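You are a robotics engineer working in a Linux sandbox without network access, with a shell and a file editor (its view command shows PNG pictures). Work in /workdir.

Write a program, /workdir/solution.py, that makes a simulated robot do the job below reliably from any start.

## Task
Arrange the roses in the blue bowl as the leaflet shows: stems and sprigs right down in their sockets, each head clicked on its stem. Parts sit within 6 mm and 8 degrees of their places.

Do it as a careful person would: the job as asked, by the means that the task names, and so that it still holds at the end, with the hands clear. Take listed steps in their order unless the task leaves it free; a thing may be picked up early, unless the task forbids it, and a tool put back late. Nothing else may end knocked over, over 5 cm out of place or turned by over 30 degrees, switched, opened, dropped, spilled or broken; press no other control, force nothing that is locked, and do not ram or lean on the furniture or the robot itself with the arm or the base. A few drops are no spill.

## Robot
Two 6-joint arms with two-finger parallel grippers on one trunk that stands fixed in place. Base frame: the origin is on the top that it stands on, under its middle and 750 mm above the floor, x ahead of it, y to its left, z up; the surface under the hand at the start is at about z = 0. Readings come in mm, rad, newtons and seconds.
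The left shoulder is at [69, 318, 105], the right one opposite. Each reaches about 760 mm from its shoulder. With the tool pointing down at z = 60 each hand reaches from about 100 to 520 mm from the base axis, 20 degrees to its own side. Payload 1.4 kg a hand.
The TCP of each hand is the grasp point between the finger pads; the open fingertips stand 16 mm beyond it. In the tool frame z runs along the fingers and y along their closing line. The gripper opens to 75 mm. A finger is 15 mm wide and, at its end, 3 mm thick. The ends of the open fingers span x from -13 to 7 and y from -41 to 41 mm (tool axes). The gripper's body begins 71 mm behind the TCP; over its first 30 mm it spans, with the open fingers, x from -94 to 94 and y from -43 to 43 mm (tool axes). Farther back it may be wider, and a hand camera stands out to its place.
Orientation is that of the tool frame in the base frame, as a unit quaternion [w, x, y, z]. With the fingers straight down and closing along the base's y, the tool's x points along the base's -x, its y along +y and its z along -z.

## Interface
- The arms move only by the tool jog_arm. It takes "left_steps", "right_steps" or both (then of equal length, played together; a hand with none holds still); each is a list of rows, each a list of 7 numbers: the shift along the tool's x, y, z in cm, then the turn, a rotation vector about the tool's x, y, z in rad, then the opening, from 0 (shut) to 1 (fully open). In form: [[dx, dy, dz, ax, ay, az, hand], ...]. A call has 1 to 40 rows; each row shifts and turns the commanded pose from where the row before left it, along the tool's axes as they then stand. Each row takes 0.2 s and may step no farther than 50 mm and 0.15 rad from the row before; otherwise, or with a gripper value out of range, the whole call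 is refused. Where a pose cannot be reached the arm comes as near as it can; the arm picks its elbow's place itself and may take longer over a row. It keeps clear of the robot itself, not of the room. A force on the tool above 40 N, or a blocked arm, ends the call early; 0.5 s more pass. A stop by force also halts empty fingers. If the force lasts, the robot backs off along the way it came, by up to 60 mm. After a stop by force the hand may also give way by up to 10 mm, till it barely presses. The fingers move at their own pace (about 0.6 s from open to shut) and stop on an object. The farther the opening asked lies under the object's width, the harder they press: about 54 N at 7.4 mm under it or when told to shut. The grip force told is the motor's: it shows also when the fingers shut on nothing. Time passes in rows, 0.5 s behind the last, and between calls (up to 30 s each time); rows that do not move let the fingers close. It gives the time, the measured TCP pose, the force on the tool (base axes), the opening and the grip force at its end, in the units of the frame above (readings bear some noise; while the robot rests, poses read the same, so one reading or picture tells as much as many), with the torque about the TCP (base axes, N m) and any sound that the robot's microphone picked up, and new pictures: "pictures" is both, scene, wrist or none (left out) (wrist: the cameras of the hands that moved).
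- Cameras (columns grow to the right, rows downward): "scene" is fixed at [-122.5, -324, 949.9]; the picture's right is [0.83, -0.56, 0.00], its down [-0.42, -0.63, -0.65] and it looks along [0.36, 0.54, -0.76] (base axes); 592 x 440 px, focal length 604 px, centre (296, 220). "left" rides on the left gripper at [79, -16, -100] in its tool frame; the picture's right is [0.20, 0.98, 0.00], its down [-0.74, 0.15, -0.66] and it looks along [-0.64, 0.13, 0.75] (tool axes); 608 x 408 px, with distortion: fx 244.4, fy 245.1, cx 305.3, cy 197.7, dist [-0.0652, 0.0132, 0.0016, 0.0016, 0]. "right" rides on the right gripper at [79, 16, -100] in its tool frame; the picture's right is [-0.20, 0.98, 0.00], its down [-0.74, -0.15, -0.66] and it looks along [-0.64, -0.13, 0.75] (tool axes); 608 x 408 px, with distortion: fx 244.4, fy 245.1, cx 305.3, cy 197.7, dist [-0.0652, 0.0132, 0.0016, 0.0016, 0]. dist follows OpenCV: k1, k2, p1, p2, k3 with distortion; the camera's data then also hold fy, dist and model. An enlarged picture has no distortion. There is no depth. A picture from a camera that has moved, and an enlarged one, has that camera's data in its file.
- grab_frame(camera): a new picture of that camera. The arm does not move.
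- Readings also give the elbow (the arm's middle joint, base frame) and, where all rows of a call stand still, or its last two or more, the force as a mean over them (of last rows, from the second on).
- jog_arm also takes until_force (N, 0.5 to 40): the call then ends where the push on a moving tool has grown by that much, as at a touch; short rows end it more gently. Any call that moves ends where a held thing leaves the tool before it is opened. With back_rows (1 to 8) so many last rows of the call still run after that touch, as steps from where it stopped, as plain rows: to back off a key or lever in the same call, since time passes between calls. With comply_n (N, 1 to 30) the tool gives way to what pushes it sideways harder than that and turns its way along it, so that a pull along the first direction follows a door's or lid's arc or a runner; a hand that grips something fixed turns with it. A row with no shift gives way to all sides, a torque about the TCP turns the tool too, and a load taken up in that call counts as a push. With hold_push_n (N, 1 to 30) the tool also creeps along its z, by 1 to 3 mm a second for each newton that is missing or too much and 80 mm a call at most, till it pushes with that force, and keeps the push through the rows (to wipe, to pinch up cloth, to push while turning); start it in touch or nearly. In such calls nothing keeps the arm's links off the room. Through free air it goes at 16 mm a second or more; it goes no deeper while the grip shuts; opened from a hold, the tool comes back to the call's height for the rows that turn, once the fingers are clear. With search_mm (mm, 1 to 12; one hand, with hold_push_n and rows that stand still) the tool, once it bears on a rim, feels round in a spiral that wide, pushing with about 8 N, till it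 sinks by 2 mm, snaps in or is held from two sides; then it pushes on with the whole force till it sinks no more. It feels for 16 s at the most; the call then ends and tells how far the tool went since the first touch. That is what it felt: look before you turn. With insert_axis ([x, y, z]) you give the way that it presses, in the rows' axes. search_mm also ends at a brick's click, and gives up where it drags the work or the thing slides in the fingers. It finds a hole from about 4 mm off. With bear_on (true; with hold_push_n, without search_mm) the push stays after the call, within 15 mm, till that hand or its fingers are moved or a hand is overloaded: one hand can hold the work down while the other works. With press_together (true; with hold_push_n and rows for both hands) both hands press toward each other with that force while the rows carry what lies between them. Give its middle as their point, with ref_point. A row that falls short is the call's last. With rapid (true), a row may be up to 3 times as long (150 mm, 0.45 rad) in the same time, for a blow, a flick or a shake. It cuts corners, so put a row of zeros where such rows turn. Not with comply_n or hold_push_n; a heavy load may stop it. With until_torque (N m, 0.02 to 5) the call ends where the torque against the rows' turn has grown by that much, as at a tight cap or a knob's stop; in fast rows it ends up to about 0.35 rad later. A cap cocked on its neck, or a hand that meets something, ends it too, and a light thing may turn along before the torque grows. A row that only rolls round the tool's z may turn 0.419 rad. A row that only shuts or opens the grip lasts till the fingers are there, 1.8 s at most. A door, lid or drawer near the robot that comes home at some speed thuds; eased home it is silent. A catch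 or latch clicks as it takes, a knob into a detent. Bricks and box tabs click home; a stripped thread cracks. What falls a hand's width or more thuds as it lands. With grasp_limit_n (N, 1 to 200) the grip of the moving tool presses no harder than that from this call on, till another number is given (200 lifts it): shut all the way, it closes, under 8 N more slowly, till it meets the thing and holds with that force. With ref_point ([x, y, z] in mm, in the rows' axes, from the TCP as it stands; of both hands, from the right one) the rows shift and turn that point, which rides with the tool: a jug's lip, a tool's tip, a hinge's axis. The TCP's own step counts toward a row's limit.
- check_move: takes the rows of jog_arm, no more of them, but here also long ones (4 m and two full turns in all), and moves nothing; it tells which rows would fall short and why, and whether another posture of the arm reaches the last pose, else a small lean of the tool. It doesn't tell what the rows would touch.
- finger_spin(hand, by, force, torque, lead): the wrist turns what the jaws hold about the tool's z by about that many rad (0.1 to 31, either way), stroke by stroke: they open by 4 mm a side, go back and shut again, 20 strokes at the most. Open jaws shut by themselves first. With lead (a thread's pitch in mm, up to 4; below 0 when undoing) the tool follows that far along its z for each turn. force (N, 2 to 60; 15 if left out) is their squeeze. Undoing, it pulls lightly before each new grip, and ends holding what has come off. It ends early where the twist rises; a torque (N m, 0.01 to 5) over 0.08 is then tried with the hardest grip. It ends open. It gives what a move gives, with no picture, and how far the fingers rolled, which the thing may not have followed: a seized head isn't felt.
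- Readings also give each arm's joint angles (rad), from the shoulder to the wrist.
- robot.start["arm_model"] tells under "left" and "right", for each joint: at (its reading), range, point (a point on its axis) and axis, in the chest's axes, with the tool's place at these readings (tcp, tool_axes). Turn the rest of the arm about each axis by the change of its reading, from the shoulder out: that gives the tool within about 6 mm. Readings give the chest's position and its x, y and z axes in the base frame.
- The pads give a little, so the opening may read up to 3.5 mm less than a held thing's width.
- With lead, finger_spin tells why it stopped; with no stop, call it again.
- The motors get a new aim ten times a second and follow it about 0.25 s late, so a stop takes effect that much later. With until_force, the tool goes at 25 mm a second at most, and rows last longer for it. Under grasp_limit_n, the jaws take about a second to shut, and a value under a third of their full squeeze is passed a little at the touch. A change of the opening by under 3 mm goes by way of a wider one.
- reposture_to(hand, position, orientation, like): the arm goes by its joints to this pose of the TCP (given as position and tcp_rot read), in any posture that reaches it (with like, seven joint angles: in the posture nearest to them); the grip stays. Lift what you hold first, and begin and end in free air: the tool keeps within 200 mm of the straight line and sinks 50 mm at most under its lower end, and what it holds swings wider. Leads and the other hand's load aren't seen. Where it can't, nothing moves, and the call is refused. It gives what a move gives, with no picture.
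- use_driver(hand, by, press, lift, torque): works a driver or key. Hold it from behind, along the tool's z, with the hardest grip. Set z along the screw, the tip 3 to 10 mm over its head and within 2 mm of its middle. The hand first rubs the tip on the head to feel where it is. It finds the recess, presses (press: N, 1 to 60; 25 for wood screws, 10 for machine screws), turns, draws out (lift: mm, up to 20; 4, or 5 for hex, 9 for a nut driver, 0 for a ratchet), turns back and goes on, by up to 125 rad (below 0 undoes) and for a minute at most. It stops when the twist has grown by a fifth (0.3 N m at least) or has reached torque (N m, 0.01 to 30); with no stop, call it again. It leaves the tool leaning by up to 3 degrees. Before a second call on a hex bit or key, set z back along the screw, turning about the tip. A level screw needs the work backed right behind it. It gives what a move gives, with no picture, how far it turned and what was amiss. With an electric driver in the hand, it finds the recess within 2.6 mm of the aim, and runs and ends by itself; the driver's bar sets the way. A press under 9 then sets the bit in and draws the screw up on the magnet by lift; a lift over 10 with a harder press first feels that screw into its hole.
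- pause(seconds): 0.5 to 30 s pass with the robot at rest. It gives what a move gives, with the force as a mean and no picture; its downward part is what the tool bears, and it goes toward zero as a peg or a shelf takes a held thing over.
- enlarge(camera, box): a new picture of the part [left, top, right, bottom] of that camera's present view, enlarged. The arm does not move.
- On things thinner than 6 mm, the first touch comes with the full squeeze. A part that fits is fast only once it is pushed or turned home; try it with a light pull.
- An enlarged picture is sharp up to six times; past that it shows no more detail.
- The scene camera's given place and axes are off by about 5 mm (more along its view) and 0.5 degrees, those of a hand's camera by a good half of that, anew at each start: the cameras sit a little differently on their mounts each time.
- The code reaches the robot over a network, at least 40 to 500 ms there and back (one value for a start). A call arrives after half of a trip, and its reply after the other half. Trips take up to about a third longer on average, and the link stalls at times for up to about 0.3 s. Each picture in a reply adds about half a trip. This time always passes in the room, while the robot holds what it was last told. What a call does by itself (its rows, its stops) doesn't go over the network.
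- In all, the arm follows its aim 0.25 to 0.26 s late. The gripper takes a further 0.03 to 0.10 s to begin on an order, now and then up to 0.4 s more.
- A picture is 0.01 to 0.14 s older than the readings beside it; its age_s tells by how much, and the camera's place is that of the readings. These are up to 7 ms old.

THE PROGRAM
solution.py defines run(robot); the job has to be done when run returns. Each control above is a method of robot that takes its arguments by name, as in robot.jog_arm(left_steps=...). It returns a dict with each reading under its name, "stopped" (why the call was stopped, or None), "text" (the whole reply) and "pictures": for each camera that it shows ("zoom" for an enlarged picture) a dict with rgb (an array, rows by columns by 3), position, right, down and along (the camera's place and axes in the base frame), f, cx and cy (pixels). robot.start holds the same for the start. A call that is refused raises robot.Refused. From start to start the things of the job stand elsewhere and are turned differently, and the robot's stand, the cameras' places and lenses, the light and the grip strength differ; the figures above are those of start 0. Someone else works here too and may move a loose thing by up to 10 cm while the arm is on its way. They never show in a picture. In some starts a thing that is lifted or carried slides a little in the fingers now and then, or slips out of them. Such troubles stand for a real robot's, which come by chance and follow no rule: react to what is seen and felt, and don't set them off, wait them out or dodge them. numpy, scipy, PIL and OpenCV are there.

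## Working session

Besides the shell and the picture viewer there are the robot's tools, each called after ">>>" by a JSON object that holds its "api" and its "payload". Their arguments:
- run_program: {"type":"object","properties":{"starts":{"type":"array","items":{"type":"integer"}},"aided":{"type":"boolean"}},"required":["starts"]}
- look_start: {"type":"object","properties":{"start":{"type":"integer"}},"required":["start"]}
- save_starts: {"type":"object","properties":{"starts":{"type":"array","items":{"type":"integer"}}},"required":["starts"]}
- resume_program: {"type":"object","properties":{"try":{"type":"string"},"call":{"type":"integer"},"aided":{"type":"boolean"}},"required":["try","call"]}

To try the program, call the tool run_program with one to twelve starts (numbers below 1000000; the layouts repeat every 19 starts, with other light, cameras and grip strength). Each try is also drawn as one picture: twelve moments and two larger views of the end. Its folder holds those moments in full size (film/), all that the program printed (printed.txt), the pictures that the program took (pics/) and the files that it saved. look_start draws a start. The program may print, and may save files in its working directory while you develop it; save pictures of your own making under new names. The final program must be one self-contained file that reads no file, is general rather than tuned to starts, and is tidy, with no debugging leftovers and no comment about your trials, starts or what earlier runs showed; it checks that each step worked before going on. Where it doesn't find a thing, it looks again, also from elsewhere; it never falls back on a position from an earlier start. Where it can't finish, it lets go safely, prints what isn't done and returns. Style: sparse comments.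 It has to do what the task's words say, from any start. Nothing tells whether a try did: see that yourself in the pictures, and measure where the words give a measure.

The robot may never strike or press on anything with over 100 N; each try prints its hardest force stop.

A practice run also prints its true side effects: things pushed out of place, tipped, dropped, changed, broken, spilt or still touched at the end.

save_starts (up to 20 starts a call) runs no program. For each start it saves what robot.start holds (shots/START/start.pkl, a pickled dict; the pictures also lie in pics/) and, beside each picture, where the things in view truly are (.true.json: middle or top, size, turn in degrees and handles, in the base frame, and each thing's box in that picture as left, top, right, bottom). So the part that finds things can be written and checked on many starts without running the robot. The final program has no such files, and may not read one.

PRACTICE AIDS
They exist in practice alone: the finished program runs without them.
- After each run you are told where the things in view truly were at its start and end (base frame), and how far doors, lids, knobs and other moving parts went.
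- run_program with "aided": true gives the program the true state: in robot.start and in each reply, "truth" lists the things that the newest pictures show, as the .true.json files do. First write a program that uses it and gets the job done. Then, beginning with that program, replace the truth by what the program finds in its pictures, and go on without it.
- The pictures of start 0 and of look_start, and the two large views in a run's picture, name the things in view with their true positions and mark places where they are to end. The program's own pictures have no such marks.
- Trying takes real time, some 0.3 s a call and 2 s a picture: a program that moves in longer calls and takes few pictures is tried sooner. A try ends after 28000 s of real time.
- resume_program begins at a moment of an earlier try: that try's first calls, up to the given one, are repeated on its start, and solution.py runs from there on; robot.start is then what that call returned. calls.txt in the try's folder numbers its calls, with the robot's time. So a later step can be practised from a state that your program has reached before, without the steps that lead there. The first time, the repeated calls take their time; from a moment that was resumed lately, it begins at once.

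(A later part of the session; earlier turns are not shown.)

```bash
cd /workdir && cat src/e_find.py
```

```text
# ---------------------------------------------------------------- finding parts

BOARD = np.array([[-110, -190], [207, 175]])
PETALS = np.array([(12, 6), (17, 13), (26, 24), (33, 21), (38, 16), (43, 9)], float)
HEAD_COLOURS = {RED: 'crimson', WHITE: 'pale'}
RESTING = {STEM: 0., SPRIG: .13, RED: .53, WHITE: .53}  # the rise of a lying part's axis


def best_line(score, line, pivot, spread, tilt):
    """The line near this one with the highest score(points at the pivot, axes), by a random search that narrows."""
    random = np.random.default_rng(0)
    middles, axes = line.at(pivot)[None], line.axis[None]
    for width in .65 ** np.arange(7):
        parents = random.integers(len(middles), size=300)
        middles = np.r_[middles, middles[parents] + random.normal(0, width, (300, 3)) * spread]
        axes = np.r_[axes, unit(axes[parents] + random.normal(0, width, (300, 3)) * tilt)]
        scores = score(middles, axes)
        keep = np.argsort(-scores)[:20]
        middles, axes = middles[keep], axes[keep]
    return scores.max(), Line(middles[0] - pivot * axes[0], axes[0])


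def match_head(views, part, spread, tilt):
    """The line near the part's on which a head's outline and neck best match the views, with a score up to 1."""
    s, r = PETALS.T - [[part.kind.grip], [0]]
    sights = [unit(part.spot - view.eye) for view in views]
    rings = [heading(np.arange(20) * np.pi / 10)[:, :2] @ normals(sight) for sight in sights]
    seen = [view.sees(part.spot + 23 * ring) for view, ring in zip(views, rings)]

    def score(middles, axes):
        total = np.zeros(len(axes))
        for view, sight, ring, shown in zip(views, sights, rings, seen):
            if shown.sum() > 4:
                out, image = ring[shown], getattr(view, HEAD_COLOURS[part.kind])
                a = (axes @ out.T)[..., None]
                k = np.argmax(s * a + r * np.sqrt(1 - a * a), -1)[..., None]
                rim = middles[:, None] + s[k] * axes[:, None] + r[k] * unit(out - a * axes[:, None])
                total += sum(-np.sign(d) * view.sample(image, view.pixel(rim + d * out)).sum(1) for d in (-4.5, -1.5, 1.5, 4.5)) / 2
                bare = np.clip((axes @ sight + .6) * 5, 0, 1) * shown.mean()
                total += 4 * bare * (view.sample(view.green, view.pixel(middles - (part.kind.grip - 6) * axes)) - .25)
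        return total / max(np.sum(seen), 12) - .3 * abs(axes[:, 2] - RESTING[part.kind]) * (tilt > 0)

    return best_line(score, part.line, part.kind.grip, spread, tilt)


def on_board(points, margin):
    """Which points, counted from the bowl's middle, lie that far inside the board's edge."""
    return np.all((points[..., :2] > BOARD[0] + margin) & (points[..., :2] < BOARD[1] - margin), axis=-1)


class Survey:
    """Views that vote on what is at a point. Pixels that a known thing explains do not count."""

    def __init__(self, views, solids, known, middle):
        self.views, self.solids, self.middle = views, solids, middle
        low, high = (20, middle[1] - 340, 2), (middle[0] + 220, middle[1] + 270, 140)
        self.ranges = [view.open_range(np.concatenate([view.screens, solids])) for view in views]
        self.grid = np.stack(np.meshgrid(*(np.arange(a, b, 3, np.float32) for a, b in zip(low, high)), indexing='ij'), -1)
        self.plane = self.grid[:, :, 0] * [1, 1, 0]
        self.explain(known)

    def explain(self, capsules):
        for view, reach in zip(self.views, self.ranges):
            reach[np.isfinite(view.open_range(widened(capsules, 4)))] = 0

    def poll(self, points, colour):
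        flat = np.float32(points).reshape(-1, 3)
        votes, count = np.zeros((2, len(flat)), np.float32)
        for view, reach in zip(self.views, self.ranges):
            c = (flat - np.float32(view.eye)) @ np.float32(view.pose[:3, :3])
            u, v = np.rint(c[:, :2] * (view.f / np.maximum(c[:, 2:], 1)) + np.float32(view.centre)).astype(np.int32).T
            k = np.flatnonzero((u >= 0) & (v >= 0) & (u < view.size[0]) & (v < view.size[1]))
            k = k[np.einsum('ij,ij->i', c[k], c[k]) < reach[v[k], u[k]] ** 2]
            votes[k] += getattr(view, colour)[v[k], u[k]]
            count[k] += 1
        return (votes / np.maximum(count + .3, 3)).reshape(points.shape[:-1])

    def blobs(self, votes, size, least):
        """The places on the plane where votes stand out in a patch, the strongest first."""
        blobs = cv2.GaussianBlur(votes, (0, 0), size) - .7 * cv2.GaussianBlur(votes, (0, 0), 2.5 * size)
        peaks = (blobs == maximum_filter(blobs, 4 * size - 1)) & (blobs > least)
        peaks &= self.plane[..., 0] < self.middle[0] + BOARD[1, 0] + 2
        return self.plane[peaks][np.argsort(-blobs[peaks])]

    def holders(self):
        """Capsules round the wooden tubes and rings on the board."""
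        votes = self.poll(self.plane + 14 * UP, 'wood')
        spots = self.blobs(votes * (cv2.GaussianBlur(votes, (0, 0), 5) < .42), 2, .33)
        spots = spots[on_board(spots - self.middle, 5)]
        tall = self.poll(spots[:, None] + np.outer([15, 29], UP), 'wood').min(1) > .66
        return np.c_[spots, spots + np.outer(np.where(tall, 25, 8), UP), np.full(len(spots), 10)]

    def heads(self, kind, most):
        found = []
        for spot in self.blobs(self.poll(self.plane + 32 * UP, HEAD_COLOURS[kind]) ** 2, 4, .1)[:most + 2] + 32 * UP:
            part = Part(kind, Line(spot - kind.grip * UP, UP))
            standing, line = match_head(self.views, part, vec(5, 5, 3), 0)
            lying, other = match_head(self.views, Part(kind, line), 4, 1.5)
            LOG('head', kind.name, spot, standing, line.foot, lying, other.axis)  #dev
            found.append((lying, other) if lying > standing + .05 and other.axis[2] < .75 else (standing, line))
        parts = [Part(kind, line) for score, line in sorted(found, key=lambda f: -f[0]) if score > (.36 if kind is RED else .28)]
        return [part for part in parts if capsule_gaps(part.spot, self.solids).min() > 6][:most]

    def rods(self, most):
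        """Stems and sprigs. Upright ones are sought first, then those that lie flat, then those that lean."""
        points, found = self.grid.reshape(-1, 3), []
        votes, steps = self.poll(points, 'stalk'), np.arange(-32, 33, 4.)
        alive = np.flatnonzero(votes > .3)
        for directions, top, least in ((UP[None], 140, .37), (heading(np.arange(36) * 5 * DEG), 24, .55), (sphere(700)[:350], 140, .55)):
            untried = points[:, 2] < top
            for _ in range(most + 4):
                seeds = points[alive[votes[alive] * untried[alive] > least]]
                if len(found) == most or not len(seeds):
                    break
                seeds = seeds[::len(seeds) * len(directions) // 140000 + 1]
                index = (seeds[:, None, None] + directions[:, None] * steps[:, None] - points[0]) / 3
                runs = map_coordinates((votes * untried).reshape(self.grid.shape[:3]), np.moveaxis(index, -1, 0), order=0).mean(2)
                i, j = np.unravel_index(runs.argmax(), runs.shape)
                if runs[i, j] < least:
                    break
                line = Line(seeds[i], directions[j])
                score, part = self.rod_along(line)
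                LOG('rod', runs[i, j], score, part.kind.name, part.line.foot, part.line.axis)  #dev
                twin = any(other.line.gap(part.line.at(vec(35, 85))).max() < 14 and norm(other.spot - part.spot) < 90 for other in found)
                borne = part.bottom < 35 or norm((part.line.at(60) - self.middle)[:2]) < 120
                if score > least + .05 and borne and not twin:
                    found.append(part)
                    self.explain(part.capsules())
                    votes[alive] = self.poll(points[alive], 'stalk')
                untried[alive] &= capsule_gaps(points[alive], capsule(*line.at(vec(-70, 70)), 9)[None])[:, 0] > 0
        return found

    def follow(self, line, spread, tilt, steps=np.arange(-35, 36, 5.), weights=1):
        """The line near this one with the most votes at the steps along it."""
        def votes(middles, axes):
            return (self.poll(middles[:, None] + axes[:, None] * (steps - steps.mean())[:, None], 'stalk') * weights).mean(1)

        return best_line(votes, line, steps.mean(), spread, tilt)[1]

    def rod_along(self, line):
        """The stem or sprig that best matches the votes along a line, with a score up to 1."""
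        flat, feet = line.axis[2] == 0, product(np.arange(-130, 131, 2.), (1, -1))
        if line.axis[2] == 1:
            line, feet = self.follow(Line(np.r_[line.foot[:2], BOARD_Z], UP), vec(2, 2, 0), 0, np.arange(30, 101, 5.)), [(0, 1)]
        else:
            line = self.follow(line, 2, vec(.08, .08, .03 if flat else .08))
        t = np.arange(-280, 281, 2.)
        ring = line.at(t)[:, None] + 10 * heading(np.arange(8) * np.pi / 4)[:, :2] @ normals(line.axis)
        core, skin, bloom = self.poll(line.at(t), 'stalk'), self.poll(ring, 'stalk').mean(1), self.poll(ring, 'bloom').mean(1)
        tries = []
        for foot, way in feet:
            def mean(values, a, b):
                return values[abs((t - foot) * way - (a + b) / 2) <= (b - a) / 2].mean()

            score = mean(core, 24, 84) - mean(skin, 30, 70) + .25 * (mean(core, 2, 20) - mean(core, -20, -4) - mean(core, 126, 142))
            score += min(0, line.at(vec(foot, foot + 120 * way))[:, 2].min() + 3) / 30
            bushy = mean(bloom, 96, 116) - mean(bloom, 30, 70)
            found = Line(line.at(foot), way * line.axis)
            tries += [(score + .3 * mean(core, 102, 120) - .3 * bushy, Part(STEM, found)), (score + .1 + .5 * bushy, Part(SPRIG, found))]
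        score, part = max(tries, key=lambda t: t[0])
        return score, self.laid(part) if flat else part

    def laid(self, part):
        """The rod as it rests on the board or the table."""
        kind, (foot, axis), steps = part.kind, part.line, np.arange(-14, 88, 4.)
        floor = BOARD_Z * on_board(part.line.at(50) - self.middle, 0)
        line = Line(np.r_[foot[:2], floor + kind.radius], unit(unit(axis * [1, 1, 0]) + RESTING[kind] * UP))
        return Part(kind, self.follow(line, vec(3, 3, 0), vec(.04, .04, 0), steps, np.sign(steps)))


# ---------------------------------------------------------------- measuring parts

def sight_foot(view, part, reach):
    """Marks for the lower end of a held part."""
    line, radius = part.line, part.kind.radius
    if part.kind in HEADS:
        marks = trace_rod(view, line, radius, (1, 7), reach, swing=.2)
        marks = [(s, side, offset, .3) for s, side, offset, _ in marks]
    else:
        marks = trace_rod(view, line, radius, (5, 60), reach)
    return marks and marks + end_mark(view, line, aligned(view, line, marks), 0, -1, reach + 2, radius)


def sight_stem(view, line):
    """Marks for the upper end of a stem in its socket."""
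    marks = trace_rod(view, line, STEM.radius, (78, 111), 7, swing=.1)
    return marks and marks + end_mark(view, line, aligned(view, line, marks), STEM.length, 1, 4, 0, width=.5)


def sight_loose(view, part):
    """A loose part's line, corrected by a close view, or None if it is not there."""
    line, kind = part.line, part.kind
    if kind in HEADS:
        score, line = match_head([view], part, vec(5, 5, 0), 0)
        LOG('sight', score, line.foot - part.line.foot)  #dev
        return line if score > .2 and norm(line.foot - part.line.foot) < 14 else None
    marks = trace_rod(view, line, kind.radius, (30, 108 if kind is STEM else 80), 10, swing=.08 if part.upright else .25)
    if not marks:
        return None
    line = aligned(view, line, marks)
    LOG('sight', line.at(kind.grip) - part.spot)  #dev
    return Line(line.at(kind.grip) - kind.grip * part.line.axis, part.line.axis) if part.upright else line


def peg_first(view, line):
    """Whether the line of a stem starts at its thin peg instead of its foot; None if the view does not tell."""
    ends = [rod_end(view, line, s, way, 12, width=.5) for s, way in ((0, -1), (STEM.length, 1))]
    if None in ends:
        return None
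    side = unit(np.cross(line.axis, view.eye - line.foot))
    widths = [view.sample(view.green, view.pixel(line.at(end + way * vec(*s))[:, None] + np.outer(np.arange(-4.5, 4.6, .25), side))).mean()
              for end, way in zip(ends, (1, -1)) for s in ((3, 4.5, 6), (13, 16, 19))]
    taper = widths[0] / (widths[1] + .01) - widths[2] / (widths[3] + .01)
    LOG('peg', ends, widths, taper)  #dev
    return taper < 0 if abs(taper) > .12 else None
```

```bash
cd /workdir && sed -n 1,330p src/f_job.py
```

```text
# ---------------------------------------------------------------- the job

Plan = namedtuple('Plan', 'score arm part pose width opening way')
STEPS = ((STEM, (0, 1, 2)), (STEM, (3, 4, 5)), (SPRIG, (6, 7, 8)), (RED, (0, 1, 2)), (WHITE, (3, 4, 5)))
SLOTS = [(kind, index) for kind, indices in STEPS for index in indices]
# where a survey looks, from the bowl (x, y toward the arm's side, z), and from where (turn, elevation)
SURVEY = (((0, 0, 85), 0, 50), ((0, 0, 85), 35, 40), ((0, 0, 85), -35, 40), ((140, 70, 30), 0, 75), ((140, -70, 30), 0, 65), ((-130, 0, 30), 0, 65))
INSPECTION = (((0, 0, 130), 25, 30), ((0, 0, 130), -25, 45))
UPRIGHT_TILTS = (12, 20, 28, 36, 44, 52, 60)
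LYING_TILTS = (-105, -90, -75, -60, -44, 28, 36, 44, 52, 60, 70, 80, 90, 105)
FINGERTIPS = np.array([[-13, 0, 16], [7, 0, 16]])
RISE, HOVER = 60, 22


def withdrawal(kind, seat, poses):
    """The shift that takes the opened fingers off a seated part: along it or, if they lie across it, straight back."""
    back = -poses[..., :3, 2]
    return np.where((back @ seat.axis)[..., None] > .42, kind.retreat * seat.axis, 42 * back)


class Job:
    def __init__(self, robot):
        self.robot = robot
        self.arms = left, right = Arm(robot, 'left'), Arm(robot, 'right')
        left.mate, right.mate = right, left
        self.scene = picture_pose(robot.start['pictures']['scene'])
        self.loose, self.placed, self.holders, self.misses, self.gains = [], {}, np.zeros((0, 7)), [], {}
        self.bowl = self.box = self.board = None
        self.floor, self.attempts, self.flops = 165, Counter(), []
        self.random = np.random.default_rng(0)

    # -------- what stands where

    @property
    def middle(self):
        return apply(self.bowl, BOWL_MIDDLE)

    @property
    def carrier(self):
        return next((arm for arm in self.arms if arm.held), None)

    def seat(self, slot):
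        """The line from where a part's foot enters its seat."""
        kind, index = slot
        return self.placed[STEM, index].line.slid(STEM.length) if kind in HEADS else SOCKETS[index].line.moved(self.bowl)

    def seated(self, slot):
        return Part(slot[0], self.seat(slot).slid(-slot[0].depth))

    def bowl_body(self):
        ring = apply(self.bowl, heading(np.arange(13) * np.pi / 6) * 48 + 66 * UP)
        return np.array([capsule(a, b, 15) for a, b in zip(ring, ring[1:])] + [capsule(self.middle - 60 * UP, self.middle - 58 * UP, 54)])

    def part_capsules(self, without=()):
        return [p.capsules() for p in self.loose + list(self.placed.values()) if p not in without]

    def parts_in(self, slot):
        return [part for (_, index), part in self.placed.items() if index == slot[1]]

    def obstacles(self, without=(), brush=0):
        loose = np.concatenate([self.holders, *self.part_capsules([*without, *self.placed.values()])])
        return [self.bowl_body(), moved_capsules(self.bowl, TUBES), widened(loose, -brush), *self.part_capsules([*without, *self.loose])]

    def room(self, arm, without=(), mate=True, floor=None, brush=0):
        """The room of an arm, with the other arm where it is or, without mate, parked."""
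        capsules = self.obstacles(without, brush)
        if mate and arm.mate.held:
            capsules.append(arm.mate.carried.capsules())
        room = Room(capsules, self.box, self.floor if floor is None else floor)
        room.add_arm(arm.mate, None if mate else self.parked(arm.mate))
        return room

    # -------- moving

    def travel(self, arm, goal, insist=True):
        """Goes to the goal by a free way; if need be, the other arm is sent off first."""
        for _ in range(3):
            way = self.room(arm).route(arm, goal, self.random)
            if way is not None and arm.follow(way):
                return True
            if insist and not arm.mate.held:
                self.park(arm.mate)
            elif way is None:
                break
        if insist:
            raise Trouble('no free way for the %s arm' % arm.name)
        return False

    def parked(self, arm):
        away = np.sign(arm.pivots[0, 1])
        return np.r_[away * (1.2 if away * self.middle[1] > 0 else .2), PARKED]

    def park(self, arm):
        return norm(arm.q - self.parked(arm)) < .15 or self.travel(arm, self.parked(arm), False)

    def make_way(self, arm, joints):
        """Sends the other arm off if it stands near these joint angles."""
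        if Room([arm.mate.body()], self.box, -1000).clearance(arm, np.array(joints), 75, arm.held).min() < 30:
            self.park(arm.mate)

    # -------- looking

    def look(self, arm, point=None, radius=None, without=(), tag=''):
        """An enlarged picture round a point, or a whole one, from an arm's camera or else the scene camera."""
        name, pose = (arm.name, arm.camera) if arm else ('scene', self.scene)
        lens = self.robot.start['pictures'][name]
        size = vec(*lens['rgb'].shape[1::-1])
        at, half = size / 2, size / 2
        if point is not None:
            c = apply(inverse(pose), point)
            K = np.array([[lens['f'], 0, lens['cx']], [0, lens.get('fy', lens['f']), lens['cy']], [0, 0, 1]], float)
            half = size * np.clip(lens['f'] * radius / max(c[2], 1) / size[1], 1 / 12, 1 / 2)
            at = cv2.projectPoints(c[None], np.zeros(3), np.zeros(3), K, np.array(lens.get('dist', np.zeros(5)), float))[0].ravel()
            at = np.clip(at, half, size - half)
        picture = self.robot.enlarge(camera=name, box=np.r_[at - half, at + half].tolist())['pictures']['zoom']
        view = View(picture, pose, self.gains.get(arm, 1.))
        view.arm = arm
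        held = [a.carried.capsules() for a in self.arms if a.held and a.held not in without]
        bodies = np.concatenate([MAST] + [a.body() for a in self.arms])
        view.bodies = np.concatenate([bodies[capsule_gaps(view.eye, bodies) > 8], *held])
        self.screen([view], without)
        SAVE(self, view, tag)  #dev
        return view

    def screen(self, views, without=()):
        for view in views:
            view.screens = np.concatenate([view.bodies, *self.part_capsules(without)])

    def fix(self, view, rough=0):
        """Registers a view on the bowl and calibrates its camera by that."""
        before = view.pose
        if rough:
            swing_to_bowl(view, self.bowl, rough)
        covariance = register(view, self.bowl, *(((4, 3, 2, 1.5, 1), (20, 8)) if rough else ((3, 2, 1),)))
        moved = norm(apply(view.pose @ inverse(before), self.middle) - self.middle)
        LOG('fix', view.arm and view.arm.name, rough, covariance is not None, moved) if covariance is None or moved > 3 else 0  #dev
        if covariance is None or (view.arm and len(view.arm.fixes) > 4 and moved > 14):
            view.pose = before
            return False
        if view.arm:
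            view.arm.learn(view.pose, self.middle, covariance)
        if view.arm not in self.gains:
            self.gains[view.arm] = white_balance(view, self.bowl)
        return True

    def face(self, arm, target, turn, elevation, distance=290):
        """Brings the arm's camera to look at the target, turned by that much from the arm's own side."""
        own = rot(UP * turn * DEG) @ unit((arm.pivots[0] - target) * [1, 1, 0])
        wanted = target + distance * (own * np.cos(elevation * DEG) + UP * np.sin(elevation * DEG))
        _, q = viewpoint(arm, target, self.room(arm), lambda eyes: -norm(eyes - wanted, axis=1) / 120, True)
        return q is not None and self.travel(arm, q, False)

    def spot_bowl(self, arm):
        """Searches one camera's picture for the bowl. The first find sets the frame that all is measured in."""
        for spot in blue_spots(self.look(arm)):
            view = self.look(arm, spot, 100, tag='bowl')
            start, bowl = view.pose, place_bowl(view, spot)
            view.screens = view.screens[view.screens[:, 6] > 25]
            if register(view, bowl, (4, 3, 2, 1.5, 1), (5, 2)) is not None:
                turn = rotvec((start @ inverse(view.pose) @ bowl)[:3, :3])[2]
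                if self.bowl is not None:
                    old = rotvec(self.bowl[:3, :3])[2]
                    seen = frame(rot(UP * turn), bowl[:3, 3])
                    new = frame(rot(UP * (old + (turn - old + 60 * DEG) % (120 * DEG) - 60 * DEG)), bowl[:3, 3])
                    self.bowl = new
                    for slot in filter(self.placed.get, SLOTS):
                        self.placed[slot] = self.seated(slot)
                else:
                    self.bowl = seen = frame(rot(UP * turn), bowl[:3, 3])
                    self.board, self.box = self.middle, self.middle[:2] + [[-400, -230], [200, 210]]
                if arm is None:
                    self.scene = seen @ inverse(bowl) @ view.pose
                    self.gains[None] = white_balance(view, bowl)
                LOG('bowl', bowl[:3, 3], turn / DEG)  #dev
                return True
        return False

    def find_bowl(self):
        if self.bowl is not None:
            for arm in self.arms:
                self.park(arm)
            view = self.look(None, self.middle, 100, tag='bowl')
            if register(view, self.bowl) is not None and norm(apply(view.pose @ inverse(self.scene), self.middle) - self.middle) < 2.5:
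                return
        if self.spot_bowl(None):
            return
        for arm in self.arms:
            if self.bowl is None:
                arm.follow([np.r_[-.3 * np.sign(arm.pivots[0, 1]), FOLDED]])
            if (self.bowl is None or self.face(arm, self.middle, 0, 45, 350)) and self.spot_bowl(arm):
                return
        raise Trouble('the bowl is not to be seen')

    def survey(self, outlooks=SURVEY):
        """Looks over the table from many sides, calibrating the arms on the way, and takes stock of the parts."""
        self.find_bowl()
        self.loose, self.floor, shots = [], 165, []
        for arm in self.arms:
            arm.opening = 75
        for arm in self.arms:
            for offset, turn, elevation in outlooks:
                target = self.bowl[:3, 3] + offset * vec(1, np.sign(arm.pivots[0, 1]), 1)
                if self.face(arm, target, turn + self.random.uniform(-15, 15), elevation):
                    if arm.shows(arm.pose, self.middle):
                        radius, rough = ((110, 45), (80, 18), (80, 9))[min(len(arm.fixes), 2)]
                        self.fix(self.look(arm, self.middle, radius, tag='cal'), rough)
                    shots.append((self.look(arm, tag='wide'), arm.q))
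            self.park(arm)
        if min(len(arm.fixes) for arm in self.arms) < 2:
            raise Trouble('a hand camera does not find the bowl')
        for view, q in shots:
            view.pose = view.arm.true_pose(q) @ view.arm.true_mount()
        views = [view for view, _ in shots]
        views += [self.look(None, self.bowl[:3, 3] + spot, r, tag='wide') for spot, r in ((vec(70, 0, 30), 200), (-110 * EX, 280))]
        self.audit(views)
        if len(self.placed) < len(SLOTS):
            self.take_stock(views)

    def stands(self, slot, views):
        """Whether the views show a part in the slot; None if they do not tell."""
        part = self.placed.get(slot) or self.seated(slot)
        self.screen(views, self.parts_in(slot))
        if part.kind in HEADS:
            views = [view for view in views if view.sees(part.spot + 15 * sphere(12)).mean() > .4]
            score = match_head(views, part, 2.5, 0)[0] if views else None
            LOG('stands', slot[0].name, slot[1], len(views), score) if slot in self.placed or score and score > .1 else 0  #dev
            return score and bool(score > .27)
        views = [view for view in views if view.sees(part.line.at(np.linspace(36, 84, 9))).mean() > .7
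                 and abs(unit(view.eye - part.spot) @ part.line.axis) < .8]
        shown = sum(bool(trace_rod(view, part.line, part.kind.radius, (36, 84), 5, swing=.1)) for view in views)
        LOG('stands', slot[0].name, slot[1], shown, len(views)) if slot in self.placed or shown > 1 else 0  #dev
        enough = max(1, .25 * len(views)) if slot in self.placed else max(2, .6 * len(views))
        return shown >= enough or (False if len(views) > 1 else None)

    def audit(self, views):
        """Corrects the list of the filled slots. A stem that bears its head needs no look."""
        for slot in reversed(SLOTS):
            kind, index = slot
            if (STEM, index) in self.placed if kind in HEADS else len(self.parts_in(slot)) < 2:
                filled = self.stands(slot, views)
                if filled and slot not in self.placed:
                    self.placed[slot] = self.seated(slot)
                elif filled is False:
                    self.placed.pop(slot, None)
        self.screen(views)

    def take_stock(self, views):
        known = np.concatenate([moved_capsules(self.bowl, TUBES), *self.part_capsules()])
        survey = Survey(views, np.concatenate([self.bowl_body(), MAST] + [arm.body()[-3:] for arm in self.arms]), known, self.board)
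        spare = min(len(self.misses), 2)

        def missing(*kinds):
            count = sum(slot[0] in kinds and slot not in self.placed for slot in SLOTS)
            return count and count + spare

        self.holders = survey.holders()
        self.loose = survey.rods(missing(STEM, SPRIG)) + [part for kind in HEADS for part in survey.heads(kind, missing(kind))]
        spots = np.array([p.line.at(s)[:2] for p in self.loose for s in (0, p.kind.length)] + [self.board[:2] + 150, self.board[:2] - 100])
        self.box = np.array([spots.min(0) - 120, np.minimum(spots.max(0) + [40, 60], [self.board[0] + 225, np.inf])])
        self.floor = BOARD_Z
        STOCK(self)  #dev

    # -------- planning

    def places(self, arm, slot, held):
        """Tool poses that hold the part right down on its seat, and how good they are."""
        kind, seat = slot[0], self.seat(slot)
        poses = holding(held, seat.slid(-kind.depth))
        hold = -held.foot @ held.axis
        if hold < kind.depth + 10:
            return poses, np.zeros(len(poses))
        room, opening = self.room(arm, self.parts_in(slot), mate=False), kind.girth(hold) + 10
        score = room.rate(arm, poses, [0 * UP, 20 * seat.axis, withdrawal(kind, seat, poses)], opening)
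        good = score > 0
        if good.any():
            near = frame(p=seat.axis * (kind.depth + 8)) @ poses[good]
            score[good] = np.minimum(score[good], room.rate(arm, near, [0 * UP, (HOVER - 8) * seat.axis], opening))
            sight = self.openness((near @ arm.true_mount())[:, :3, 3], slot) * arm.shows(near, seat.at(-4))
            score[good] *= .35 + .65 * sight
        return poses, score

    def openness(self, eyes, slot, extra=np.zeros((0, 7))):
        kind, index = slot
        points = self.seat(slot).at(vec(-22, -12, -2, 9, 13) if kind in HEADS else vec(3, 10, 20, 32, 45))
        parts = [p.capsules() for key, p in self.placed.items() if key[1] != index]
        tubes = moved_capsules(self.bowl, np.delete(TUBES, index, 0))
        greens = np.concatenate([tubes[-3:], *parts, *[p.capsules() for p in self.loose]])
        return openness(eyes, points, widened(np.concatenate([tubes, extra, *parts]), 6), widened(greens[greens[:, 6] < 20], 5))

    def grasps(self, part):
        """Grasps of a part, with scores up to 1. If room is short, the hand rises less, and then may brush its neighbours."""
        plans = []
        for rise, brush, share in ((RISE, 0, 1), (RISE if part.upright and part.kind not in HEADS else 34, 0, .5), (RISE, 6, .05)):
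            if max((plan.score for plan in plans), default=0) < .1 * share:
                plans += [plan._replace(score=plan.score * share) for arm in self.arms for plan in self.arm_grasps(arm, part, rise, brush)]
        trust = .2 ** sum(norm(miss - part.spot) < 20 for miss in self.misses)
        return [plan._replace(score=plan.score * trust) for plan in plans]

    def arm_grasps(self, arm, part, rise, brush):
        """The best grasp for each place along the part and tilt of the fingers."""
        kind, way = part.kind, rise * (part.line.axis if part.upright else UP)
        holds = [(kind.grip, tilt) for tilt in (UPRIGHT_TILTS if part.upright else LYING_TILTS)]
        if not part.upright and kind not in HEADS:
            holds += product((76, 66, 57, 49, 42, 30, 20, 12), (-110, -100, -90, -75, 75, 90, 100, 110))
        room = self.room(arm, [part], False, BOARD_Z if part.upright else min(BOARD_Z, part.bottom - 8), brush)
        others = widened(np.concatenate(self.obstacles([part])), 2)
        flops = np.array([plan.pose for plan in self.flops if plan.arm is arm]).reshape(-1, 4, 4)
        for s, tilt in holds:
            poses, width = hand_poses(part.line, s, tilt * DEG), kind.girth(s)
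            opening = min(width + (24 if part.upright or width > 10 else 14) * (.7 if brush else 1), 75)
            if not part.upright:
                poses = poses[(abs(poses[:, 2, 1]) < (.6 if kind in HEADS else .14)) & (poses[:, 2, 2] < (-.87 if width < 10 else -.6))]
                poses[:, 2, 3] += np.maximum(part.bottom - apply(poses, FINGERTIPS)[..., 2].min(1), 0)
            if len(poses):
                scores = np.minimum(room.rate(arm, poses, np.outer([0, .5, 1], way), opening) / 10, 1)
                unlike = norm((poses[:, None] - flops) * [1, 1, 1, .02], axis=(2, 3))
                scores *= np.prod(1 - .95 * np.exp(-(unlike / .6) ** 2), axis=1)
                good = scores > 0
                if good.any():
                    eyes = (poses[good] @ arm.true_mount())[:, :3, 3] + way
                    scores[good] *= .05 + .95 * openness(eyes, part.line.at(vec(.3, .5, .7, .9) * kind.length), others, others[:0]) ** 2
                awkward = abs(tilt - (44 if kind in HEADS else 34)) if s == kind.grip else 70 + abs(abs(tilt) - 90) + (76 - s) / 4
                liking = np.exp(-awkward / 45 - norm(arm.pivots[0] - self.middle) / 800)
                if scores.max() > 0:
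                    yield Plan(scores.max() * liking, arm, part, poses[scores.argmax()], width, opening, way)

    def promise(self, arm, slot):
        """Less than 1 where the arm has tried before, or where the other arm stands too near to watch."""
```

```bash
cd /workdir && sed -n '331,$p' src/f_job.py
```

```text
        distance = norm((self.seat(slot).foot - arm.mate.pivots[0])[:2])
        return np.clip((distance - 170) / 80, .15, 1) * .5 ** self.attempts[arm, slot]

    def prospects(self, parts, slots):
        """For each part and slot, the best grasp; one that does not suit the slot scores next to nothing."""
        best, fits = {}, {}
        for part in parts:
            for plan in self.grasps(part):
                held = part.line.moved(inverse(plan.pose))
                for slot in slots:
                    key = plan.arm, slot, *np.rint(held.foot)
                    if key not in fits:
                        fits[key] = max(self.places(plan.arm, slot, held)[1].max() / 20 * self.promise(plan.arm, slot), 1e-7)
                    if (part, slot) not in best or plan.score * fits[key] > best[part, slot].score:
                        best[part, slot] = plan._replace(score=plan.score * fits[key])
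        return best

    def choose(self, kind, slots):
        """The next grasp and its slot, chosen so that the other slots can still be filled when the bowl is fuller."""
        parts, placed = [part for part in self.loose if part.kind is kind], self.placed
        now = self.prospects(parts, slots)
        if not now:
            raise Trouble('no %s is %s' % (kind.name, 'within reach' if parts else 'to be seen'))
        self.placed = {**placed, **{slot: self.seated(slot) for slot in slots}}
        later = {pair: plan.score for pair, plan in self.prospects(parts * (len(slots) > 1), slots).items()}
        self.placed = placed

        def worth(pair):
            others, rest = [p for p in parts if p is not pair[0]], [s for s in slots if s != pair[1]]
            orders = permutations(others, min(len(others), len(rest)))
            outlook = max(np.prod([later.get(p, 0) + .002 for p in zip(order, rest)]) for order in orders)
            return now[pair].score * outlook * .85 ** slots.index(pair[1])

        pair = max(now, key=worth)
        return now[pair], pair[1]

    # -------- picking

    def fetch(self, kind, slots):
        """Takes a part of this kind, and gives the slot that it is meant for."""
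        for _ in range(3):
            plan, slot = self.choose(kind, slots)
            LOG('plan', kind.name, plan.part.line.foot, plan.score, plan.arm.name, angle(plan.pose[:3, 2], -plan.part.line.axis) / DEG, slot[1])  #dev
            self.flops.append(plan)
            self.make_way(plan.arm, plan.arm.joints_for(np.array([plan.pose, screw(plan.way) @ plan.pose])))
            if self.grasp(plan):
                self.flops.pop()
                self.loose.remove(plan.part)
                plan.arm.back_out()
                return slot
        raise Trouble('the ends of the %s cannot be told apart' % kind.name)

    def grasp(self, plan):
        """Takes the part after a close look. Gives False if that shows a stem to lie the other way round."""
        arm, part, kind = plan.arm, plan.part, plan.part.kind
        arm.opening = plan.opening
        self.travel(arm, arm.joints_for(screw(plan.way) @ plan.pose))
        if part.upright and not arm.shows(arm.pose, part.line.at(kind.length * .45)):
            arm.shift(-plan.way / 2)
        view = self.look(arm, part.line.at(kind.length * .55), 45 if kind in HEADS else 65 if part.upright else 85, [part], tag='pre')
        line = sight_loose(view, part)
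        if line is None:
            self.misses.append(part.spot)
            raise Trouble('the %s is not where it was' % kind.name)
        if kind is STEM and not part.upright and peg_first(view, line):
            part.line = Line(line.at(kind.length), -line.axis)
            return False
        pivot = part.line.at((plan.pose[:3, 3] - part.line.foot) @ part.line.axis)
        pose = screw(across(line.foot - pivot, line.axis) if kind not in HEADS and not part.upright else line.foot - part.line.foot,
                     turn_onto(part.line.axis, line.axis), pivot) @ plan.pose
        part.line = line
        arm.approach(pose, not part.upright and kind not in HEADS)
        arm.grip(0)
        LOG('grip', arm.width)  #dev
        if not plan.width * .55 < arm.width < plan.width + 5:
            self.misses.append(part.spot)
            raise Trouble('the fingers missed the %s' % kind.name)
        arm.held = Part(kind, line.moved(inverse(arm.pose)), .06 if line.axis[2] > .99 else .15)
        arm.way_out = arm.joints_for(screw(plan.way) @ arm.pose)
        return True

    def free_places(self, kind, room):
        """Ways in which a part could rest on the board, clear of all else."""
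        parts = []
        for turn in self.random.uniform(0, 2 * np.pi, 2000):
            rise = 1 if kind in HEADS and self.random.random() < .5 else RESTING[kind]
            axis = heading(turn) * np.sqrt(1 - rise ** 2) + rise * UP
            part = Part(kind, Line(np.r_[self.board[:2] + self.random.uniform(*BOARD), 0] - axis * kind.length / 2, axis))
            part.line = part.line.moved(screw((BOARD_Z - part.bottom) * UP))
            centres, radii = beads(part.capsules())
            if on_board(centres - self.board, 30 + radii[:, None]).all() and (capsule_gaps(centres, room.capsules).min(1) - radii).min() > 12:
                parts.append(part)
        return parts[:150]

    def put_down(self, arm, slots=()):
        """Lays the held part on a free spot of the board, from where it can be taken to one of the slots."""
        kind, room, opening = arm.held.kind, self.room(arm, mate=False, floor=BOARD_Z - 6), min(arm.width + 16, 75)
        for drop, part in product((0, 16, 32, 55), self.free_places(kind, room)):
            poses = frame(p=drop * UP) @ holding(arm.held.line, part.line)
            scores = room.rate(arm, poses, np.outer([0, RISE], UP), opening)
            if scores.max() > 0 and (not slots or any(plan.score > .003 for plan in self.prospects([part], slots).values())):
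                pose = poses[scores.argmax()]
                LOG('put down', part.line, drop, scores.max())  #dev
                self.make_way(arm, arm.joints_for(pose[None]))
                self.travel(arm, arm.joints_for(screw(RISE * UP) @ pose))
                arm.approach(pose, True)
                arm.grip(opening)
                arm.held = None
                self.loose.append(part)
                return arm.back_out()
        raise Trouble('there is no place to lay the %s down' % kind.name)

    # -------- placing

    def watch(self, arm, slot, pose, sides):
        """Joint angles from which the other hand's camera sees the seat from a new side, and how good that is."""
        kind, seat = slot[0], self.seat(slot)
        room = Room(self.obstacles(), self.box)
        for shift in (0 * UP, (kind.depth + HOVER) * seat.axis, withdrawal(kind, seat, pose)):
            room.add_arm(arm, arm.joints_for(screw(shift) @ pose), arm.width + 10)
        hand = widened(arm.body(arm.joints_for(screw(seat.axis * (kind.depth + 8)) @ pose)), -4)

        def quality(eyes):
            sight = unit(eyes - seat.foot)
            apart = norm(np.cross(unit(np.cross(seat.axis, sight))[:, None], np.array(sides)), axis=2).min(1)
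            level = 1 - np.clip(abs(sight @ seat.axis - (0 if kind in HEADS else .25)) - .2, 0, 1) * 2
            return 4 * self.openness(eyes, slot, hand) * np.minimum(apart / .85, 1) * np.maximum(level, 0)

        return viewpoint(arm.mate, seat.foot, room, quality)

    def stage(self, arm, slot):
        """Brings the held part over its seat, with the other hand watching."""
        kind, seat = slot[0], self.seat(slot)
        poses, scores = self.places(arm, slot, arm.held.line)
        scores = scores * self.random.uniform(.8, 1, len(scores))
        best, least = (-np.inf, None, poses[scores.argmax()]), scores.max() * .4
        while scores.max() > least and best[0] < 3.2:
            k = scores.argmax()
            own = unit(np.cross(seat.axis, (poses[k] @ arm.true_mount())[:3, 3] - seat.foot))
            best = max(best, (*self.watch(arm, slot, poses[k], [own]), poses[k]), key=lambda option: option[0])
            scores[(k + np.arange(-1, 2)) % len(scores)] = 0
        worth, watcher, pose = best
        LOG('stage', slot[1], arm.name, least / .4, worth)  #dev
        if worth > .8 and self.room(arm.mate).clearance(arm.mate, watcher[None], 75)[0] > 15:
            self.travel(arm.mate, watcher, False)
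        self.travel(arm, arm.joints_for(screw(seat.axis * (kind.depth + HOVER)) @ pose))
        arm.way_out = arm.aim
        if worth > .8 and norm(arm.mate.q - watcher) > .08:
            self.travel(arm.mate, watcher, False)

    def sight(self, looker, arm, slot, reach):
        """Marks for the held part and, if it is a head, for its stem, from one camera."""
        stem, seat, part = self.placed.get((STEM, slot[1])), self.seat(slot), arm.carried
        if looker and not looker.shows(looker.pose, seat.at(-4)):
            return [], []
        if stem:
            view = self.look(looker, seat.at(5), 48, [arm.held, stem], tag='aim')
            top = sight_stem(view, stem.line)
            return (sight_foot(view, part, reach), top) if top else ([], [])
        view = self.look(looker, (seat.at(45) + self.middle) / 2, 68, [arm.held], tag='aim')
        screens, view.screens = view.screens, np.concatenate([view.screens, widened(part.capsules(), 2)])
        if not (self.fix(view) or self.fix(view, 10)):
            return [], []
        view.screens = screens
        return sight_foot(view, arm.carried, reach), []

    def measure(self, arm, slot, reach, tolerance):
        """Finds the held part over its seat, from as many sides as it takes. Gives its error in the vaguest direction."""
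        kind, seat = slot[0], self.seat(slot)
        marks, tops, known = [], [], np.eye(3) / 9 + 1e3 * np.outer(seat.axis, seat.axis)
        sides = [unit(np.cross(seat.axis, arm.mate.camera[:3, 3] - seat.foot))]
        for turn, looker in enumerate((arm, arm.mate, None, arm.mate, arm.mate)):
            if turn > 2:
                worth, q = self.watch(arm, slot, screw(-seat.axis * (kind.depth + 8)) @ arm.pose, sides)
                if worth < .8 or norm(q - looker.q) < .08 or not self.travel(looker, q, False):
                    break
                sides.append(unit(np.cross(seat.axis, looker.camera[:3, 3] - seat.foot)))
            found, top = self.sight(looker, arm, slot, reach)
            LOG('  sight', turn, [(round(m[0]), round(float(m[2]), 2)) for m in found], [(round(m[0]), round(float(m[2]), 2)) for m in top])  #dev
            if found:
                (a, side, _, _), b = found[0], found[1][0]
                error = np.hypot(.15 * np.hypot(a, b) / (b - a), .15 if looker else .35)
                marks += [(*mark[:3], mark[3] * (1 if looker else 2)) for mark in found]
                tops += [(*mark[:3], mark[3] * (1 if looker else 2)) for mark in top]
                known += np.outer(side, side) / error ** 2
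                values, directions = np.linalg.eigh(known)
                vague, sides = directions[:, 0] / np.sqrt(values[0]), [directions[:, 1]]
                if norm(vague) < tolerance:
                    break
        if not marks:
            raise Trouble('the %s does not show over its seat' % kind.name)
        if tops:
            stem = self.placed[STEM, slot[1]]
            stem.line = bend_line(stem.line, tops, 10, 3, .04, 2)
        hold = -arm.held.line.foot @ arm.held.line.axis
        arm.held.line = bend_line(arm.carried.line, marks, hold, 3, arm.held.doubt, 3).moved(inverse(arm.pose))
        arm.held.doubt = .02 if norm(vague) < 1 else arm.held.doubt
        return vague

    def hover(self, arm, seat):
        """Sets the held part's foot just over a seat."""
        line = arm.carried.line
        arm.settle(screw(seat.at(7) - line.foot, turn_onto(line.axis, seat.axis), line.foot) @ arm.pose)
        arm.way_out = arm.joints_for(screw(seat.axis * (HOVER - 7)) @ arm.pose)

    def align(self, arm, slot, reach, tolerance):
        """Measures and corrects till the held part lies over its seat. Gives the error that may be left."""
        for attempt in range(5):
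            vague = self.measure(arm, slot, 5 if attempt else reach, tolerance if attempt else 1.2)
            line, seat = arm.carried.line, self.seat(slot)
            miss, slant, height = seat.gap(line.foot), angle(line.axis, seat.axis), (line.foot - seat.foot) @ seat.axis
            LOG('align', across(line.foot - seat.foot, seat.axis), 'slant %.1f height %.1f' % (slant / DEG, height), arm.held.spot, arm.held.line.axis, norm(vague))  #dev
            if attempt and miss < 3.5 and slant < 4 * DEG and height < 12:
                return vague
            self.hover(arm, seat)
        raise Trouble('the %s does not come to lie over its seat' % slot[0].name)

    def push(self, arm, seat, depth, force=0., shake=0.):
        """Sends the held part's foot to that depth, pressing along the seat with that force. Gives the depth reached."""
        pose = screw(0, turn_onto(arm.carried.line.axis, seat.axis)) @ arm.pose
        pose = screw(seat.at(-depth) - arm.held.line.moved(pose).foot) @ pose
        goal = arm.bearing(arm.straight(pose, 50)[-1], seat.at(-depth), -force * seat.axis)
        arm.play(arm.between(arm.aim, goal, .06) + (arm.wiggle(goal, shake) if shake else []))
        reached = (seat.foot - arm.carried.line.foot) @ seat.axis
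        LOG('push', depth, force, shake, 'reached %.1f' % reached, across(arm.carried.line.foot - seat.foot, seat.axis), arm.force, arm.width, arm.heard)  #dev
        return reached

    def insert(self, arm, seat):
        """Pushes the held part home. Tells whether it went home, and whether it went in at all."""
        kind, line = arm.held.kind, arm.carried.line
        if seat.gap(line.foot) > 1 or angle(line.axis, seat.axis) > 2 * DEG or (line.foot - seat.foot) @ seat.axis < 3:
            self.hover(arm, seat)
        entry = 8 if kind in HEADS else 12
        reached = self.push(arm, seat, entry)
        if reached < entry - 3.5:
            reached = self.push(arm, seat, entry, shake=.7)
        if reached < entry - 4.5:
            return False, False
        if kind not in HEADS:
            reached = self.push(arm, seat, kind.depth)
        for force, shake in ((3, 0), (5, .5), (8, .7)):
            if reached < kind.depth + 5 and seat.gap(arm.carried.line.foot) < 6:
                reached = self.push(arm, seat, min(reached + 1, kind.depth), force, shake)
                if 'snap' in arm.heard if kind in HEADS else reached > kind.depth - 3:
                    return True, True
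        return False, reached < kind.depth + 5

    def release(self, arm, slot):
        arm.play(arm.straight(arm.pose, 5))
        arm.grip(arm.width + 11)
        arm.held = None
        self.placed[slot] = self.seated(slot)
        pose = arm.true_pose(arm.aim)
        arm.way_out = arm.joints_for(screw(withdrawal(slot[0], self.seat(slot), pose)) @ pose)
        arm.back_out()

    def check(self, arm, slot):
        """Looks whether the part has stayed in its seat, and how it leans there."""
        part = self.placed[slot]
        where = part.line.at(part.kind.length * .6), 66, self.parts_in(slot)
        views = [self.look(looker, *where, tag='done') for looker in (arm, arm.mate)]
        if not (self.stands(slot, views) or self.stands(slot, views + [self.look(None, *where, tag='done')])):
            raise Trouble('the %s does not show in its seat' % part.kind.name)
        if part.kind not in HEADS:
            marks = [sight_stem(v, part.line) if part.kind is STEM else trace_rod(v, part.line, part.kind.radius, (40, 80), 5, swing=.1) for v in views]
            line = bend_line(part.line, sum(marks, []), 10, 1.5, .04, 1)
            LOG('lean', [len(m) for m in marks], line.at(122) - part.line.at(122))  #dev
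            part.line = line
        LOG('seated', slot[0].name, slot[1])  #dev

    def place(self, arm, slot, reach):
        """Tries the measured spot, then spots round it or, if the part goes in but sticks, other slants."""
        self.stage(arm, slot)
        arm.held.doubt = max(arm.held.doubt, .06)
        for tolerance in (.55, .35):
            vague = self.align(arm, slot, reach, tolerance)
            seat, arm.heard = self.seat(slot), ''
            step, aside = unit(vague) * np.clip(norm(vague) * 2.5, 1.5, 2.4), np.cross(seat.axis, unit(vague))
            offsets = [0 * step, step, -step, 1.5 * aside, -1.5 * aside, 2 * step, -2 * step]
            slants = [k * arm.pose[:3, 1] * (5 if slot[0] in HEADS else 2) * DEG for k in (0, 1, -1)]
            while offsets and slants:
                home, entered = self.insert(arm, Line(seat.foot + offsets[0], rot(slants[0]) @ seat.axis))
                if home:
                    self.release(arm, slot)
                    return self.check(arm, slot)
                (slants if entered else offsets).pop(0)
            self.hover(arm, seat)
        raise Trouble('the %s does not go home' % slot[0].name)

    # -------- the whole

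    def open_slots(self, kind, indices):
        """The slots of a step that can be filled next, the farthest first."""
        slots = [(kind, i) for i in indices if (kind, i) not in self.placed and (kind not in HEADS or (STEM, i) in self.placed)]
        return sorted(slots, key=lambda slot: -min(norm(self.seat(slot).foot - a.pivots[0]) for a in self.arms))

    def advance(self, kind, slots, setbacks):
        """Brings one more part to its place, or lays the held one down for a better grasp."""
        if self.carrier and (self.carrier.held.kind is not kind or setbacks % 4 == 3):
            self.put_down(self.carrier, slots * (self.carrier.held.kind is kind))
        wanted = None if self.carrier else self.fetch(kind, slots)
        arm = self.carrier
        scores = [self.places(arm, slot, arm.held.line)[1].max() * self.promise(arm, slot) * (9 if slot == wanted else 1) for slot in slots]
        slot = slots[np.argmax(scores)] if max(scores) > 0 else wanted
        self.attempts[arm, slot] += 1
        if max(scores) > 0:
            self.place(arm, slot, 9 + 4 * (setbacks % 4))
        else:
            self.put_down(arm, slots)

    def recover(self):
        """Frees the hands and finds out how things stand."""
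        for arm in self.arms:
            arm.play([arm.aim])
            if arm.held and arm.width < arm.held.kind.radius:
                arm.held = None
            if not arm.held and arm.opening == 0:
                arm.grip(arm.width + 20)
            arm.back_out()
        if self.carrier:
            self.find_bowl()
        else:
            self.survey()

    def work(self):
        """Does the steps in their order. A step is given up after too many setbacks in a row."""
        self.find_bowl()
        for arm in self.arms:
            arm.follow([arm.aim - vec(0, .4, 0, 0, 0, 0)])
        setbacks, sure, inspected, step = dict.fromkeys(STEPS, 0), False, False, STEPS[0]
        for _ in range(70):
            try:
                if not sure:
                    self.recover()
                sure = True
                steps = [s for s in STEPS if setbacks[s] < 8 and self.open_slots(*s)]
                if steps:
                    step, inspected, done = steps[0], False, len(self.placed)
                    self.advance(step[0], self.open_slots(*step), setbacks[step])
                    setbacks[step] = 0 if len(self.placed) > done else setbacks[step] + 1
                elif inspected or self.carrier:
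                    return
                else:
                    self.survey(INSPECTION)
                    inspected = True
            except (Trouble, self.robot.Refused) as trouble:
                print(trouble)
                LOG('TROUBLE', trouble)  #dev
                setbacks[step] += 1
                sure = False

    def leave(self):
        for arm in sorted(self.arms, key=lambda arm: bool(arm.held)):
            arm.back_out()
            if arm.held:
                self.put_down(arm)
            self.park(arm)


def run(robot):
    job = Job(robot)
    for stage in (job.work, job.leave):
        try:
            stage()
        except (Trouble, robot.Refused) as trouble:
            print(trouble)
        if job.bowl is None:
            break
    for kind, index in SLOTS:
        if (kind, index) not in job.placed:
            print('Not done: a %s for a %s socket' % (kind.name, SOCKETS[index].colour))
```

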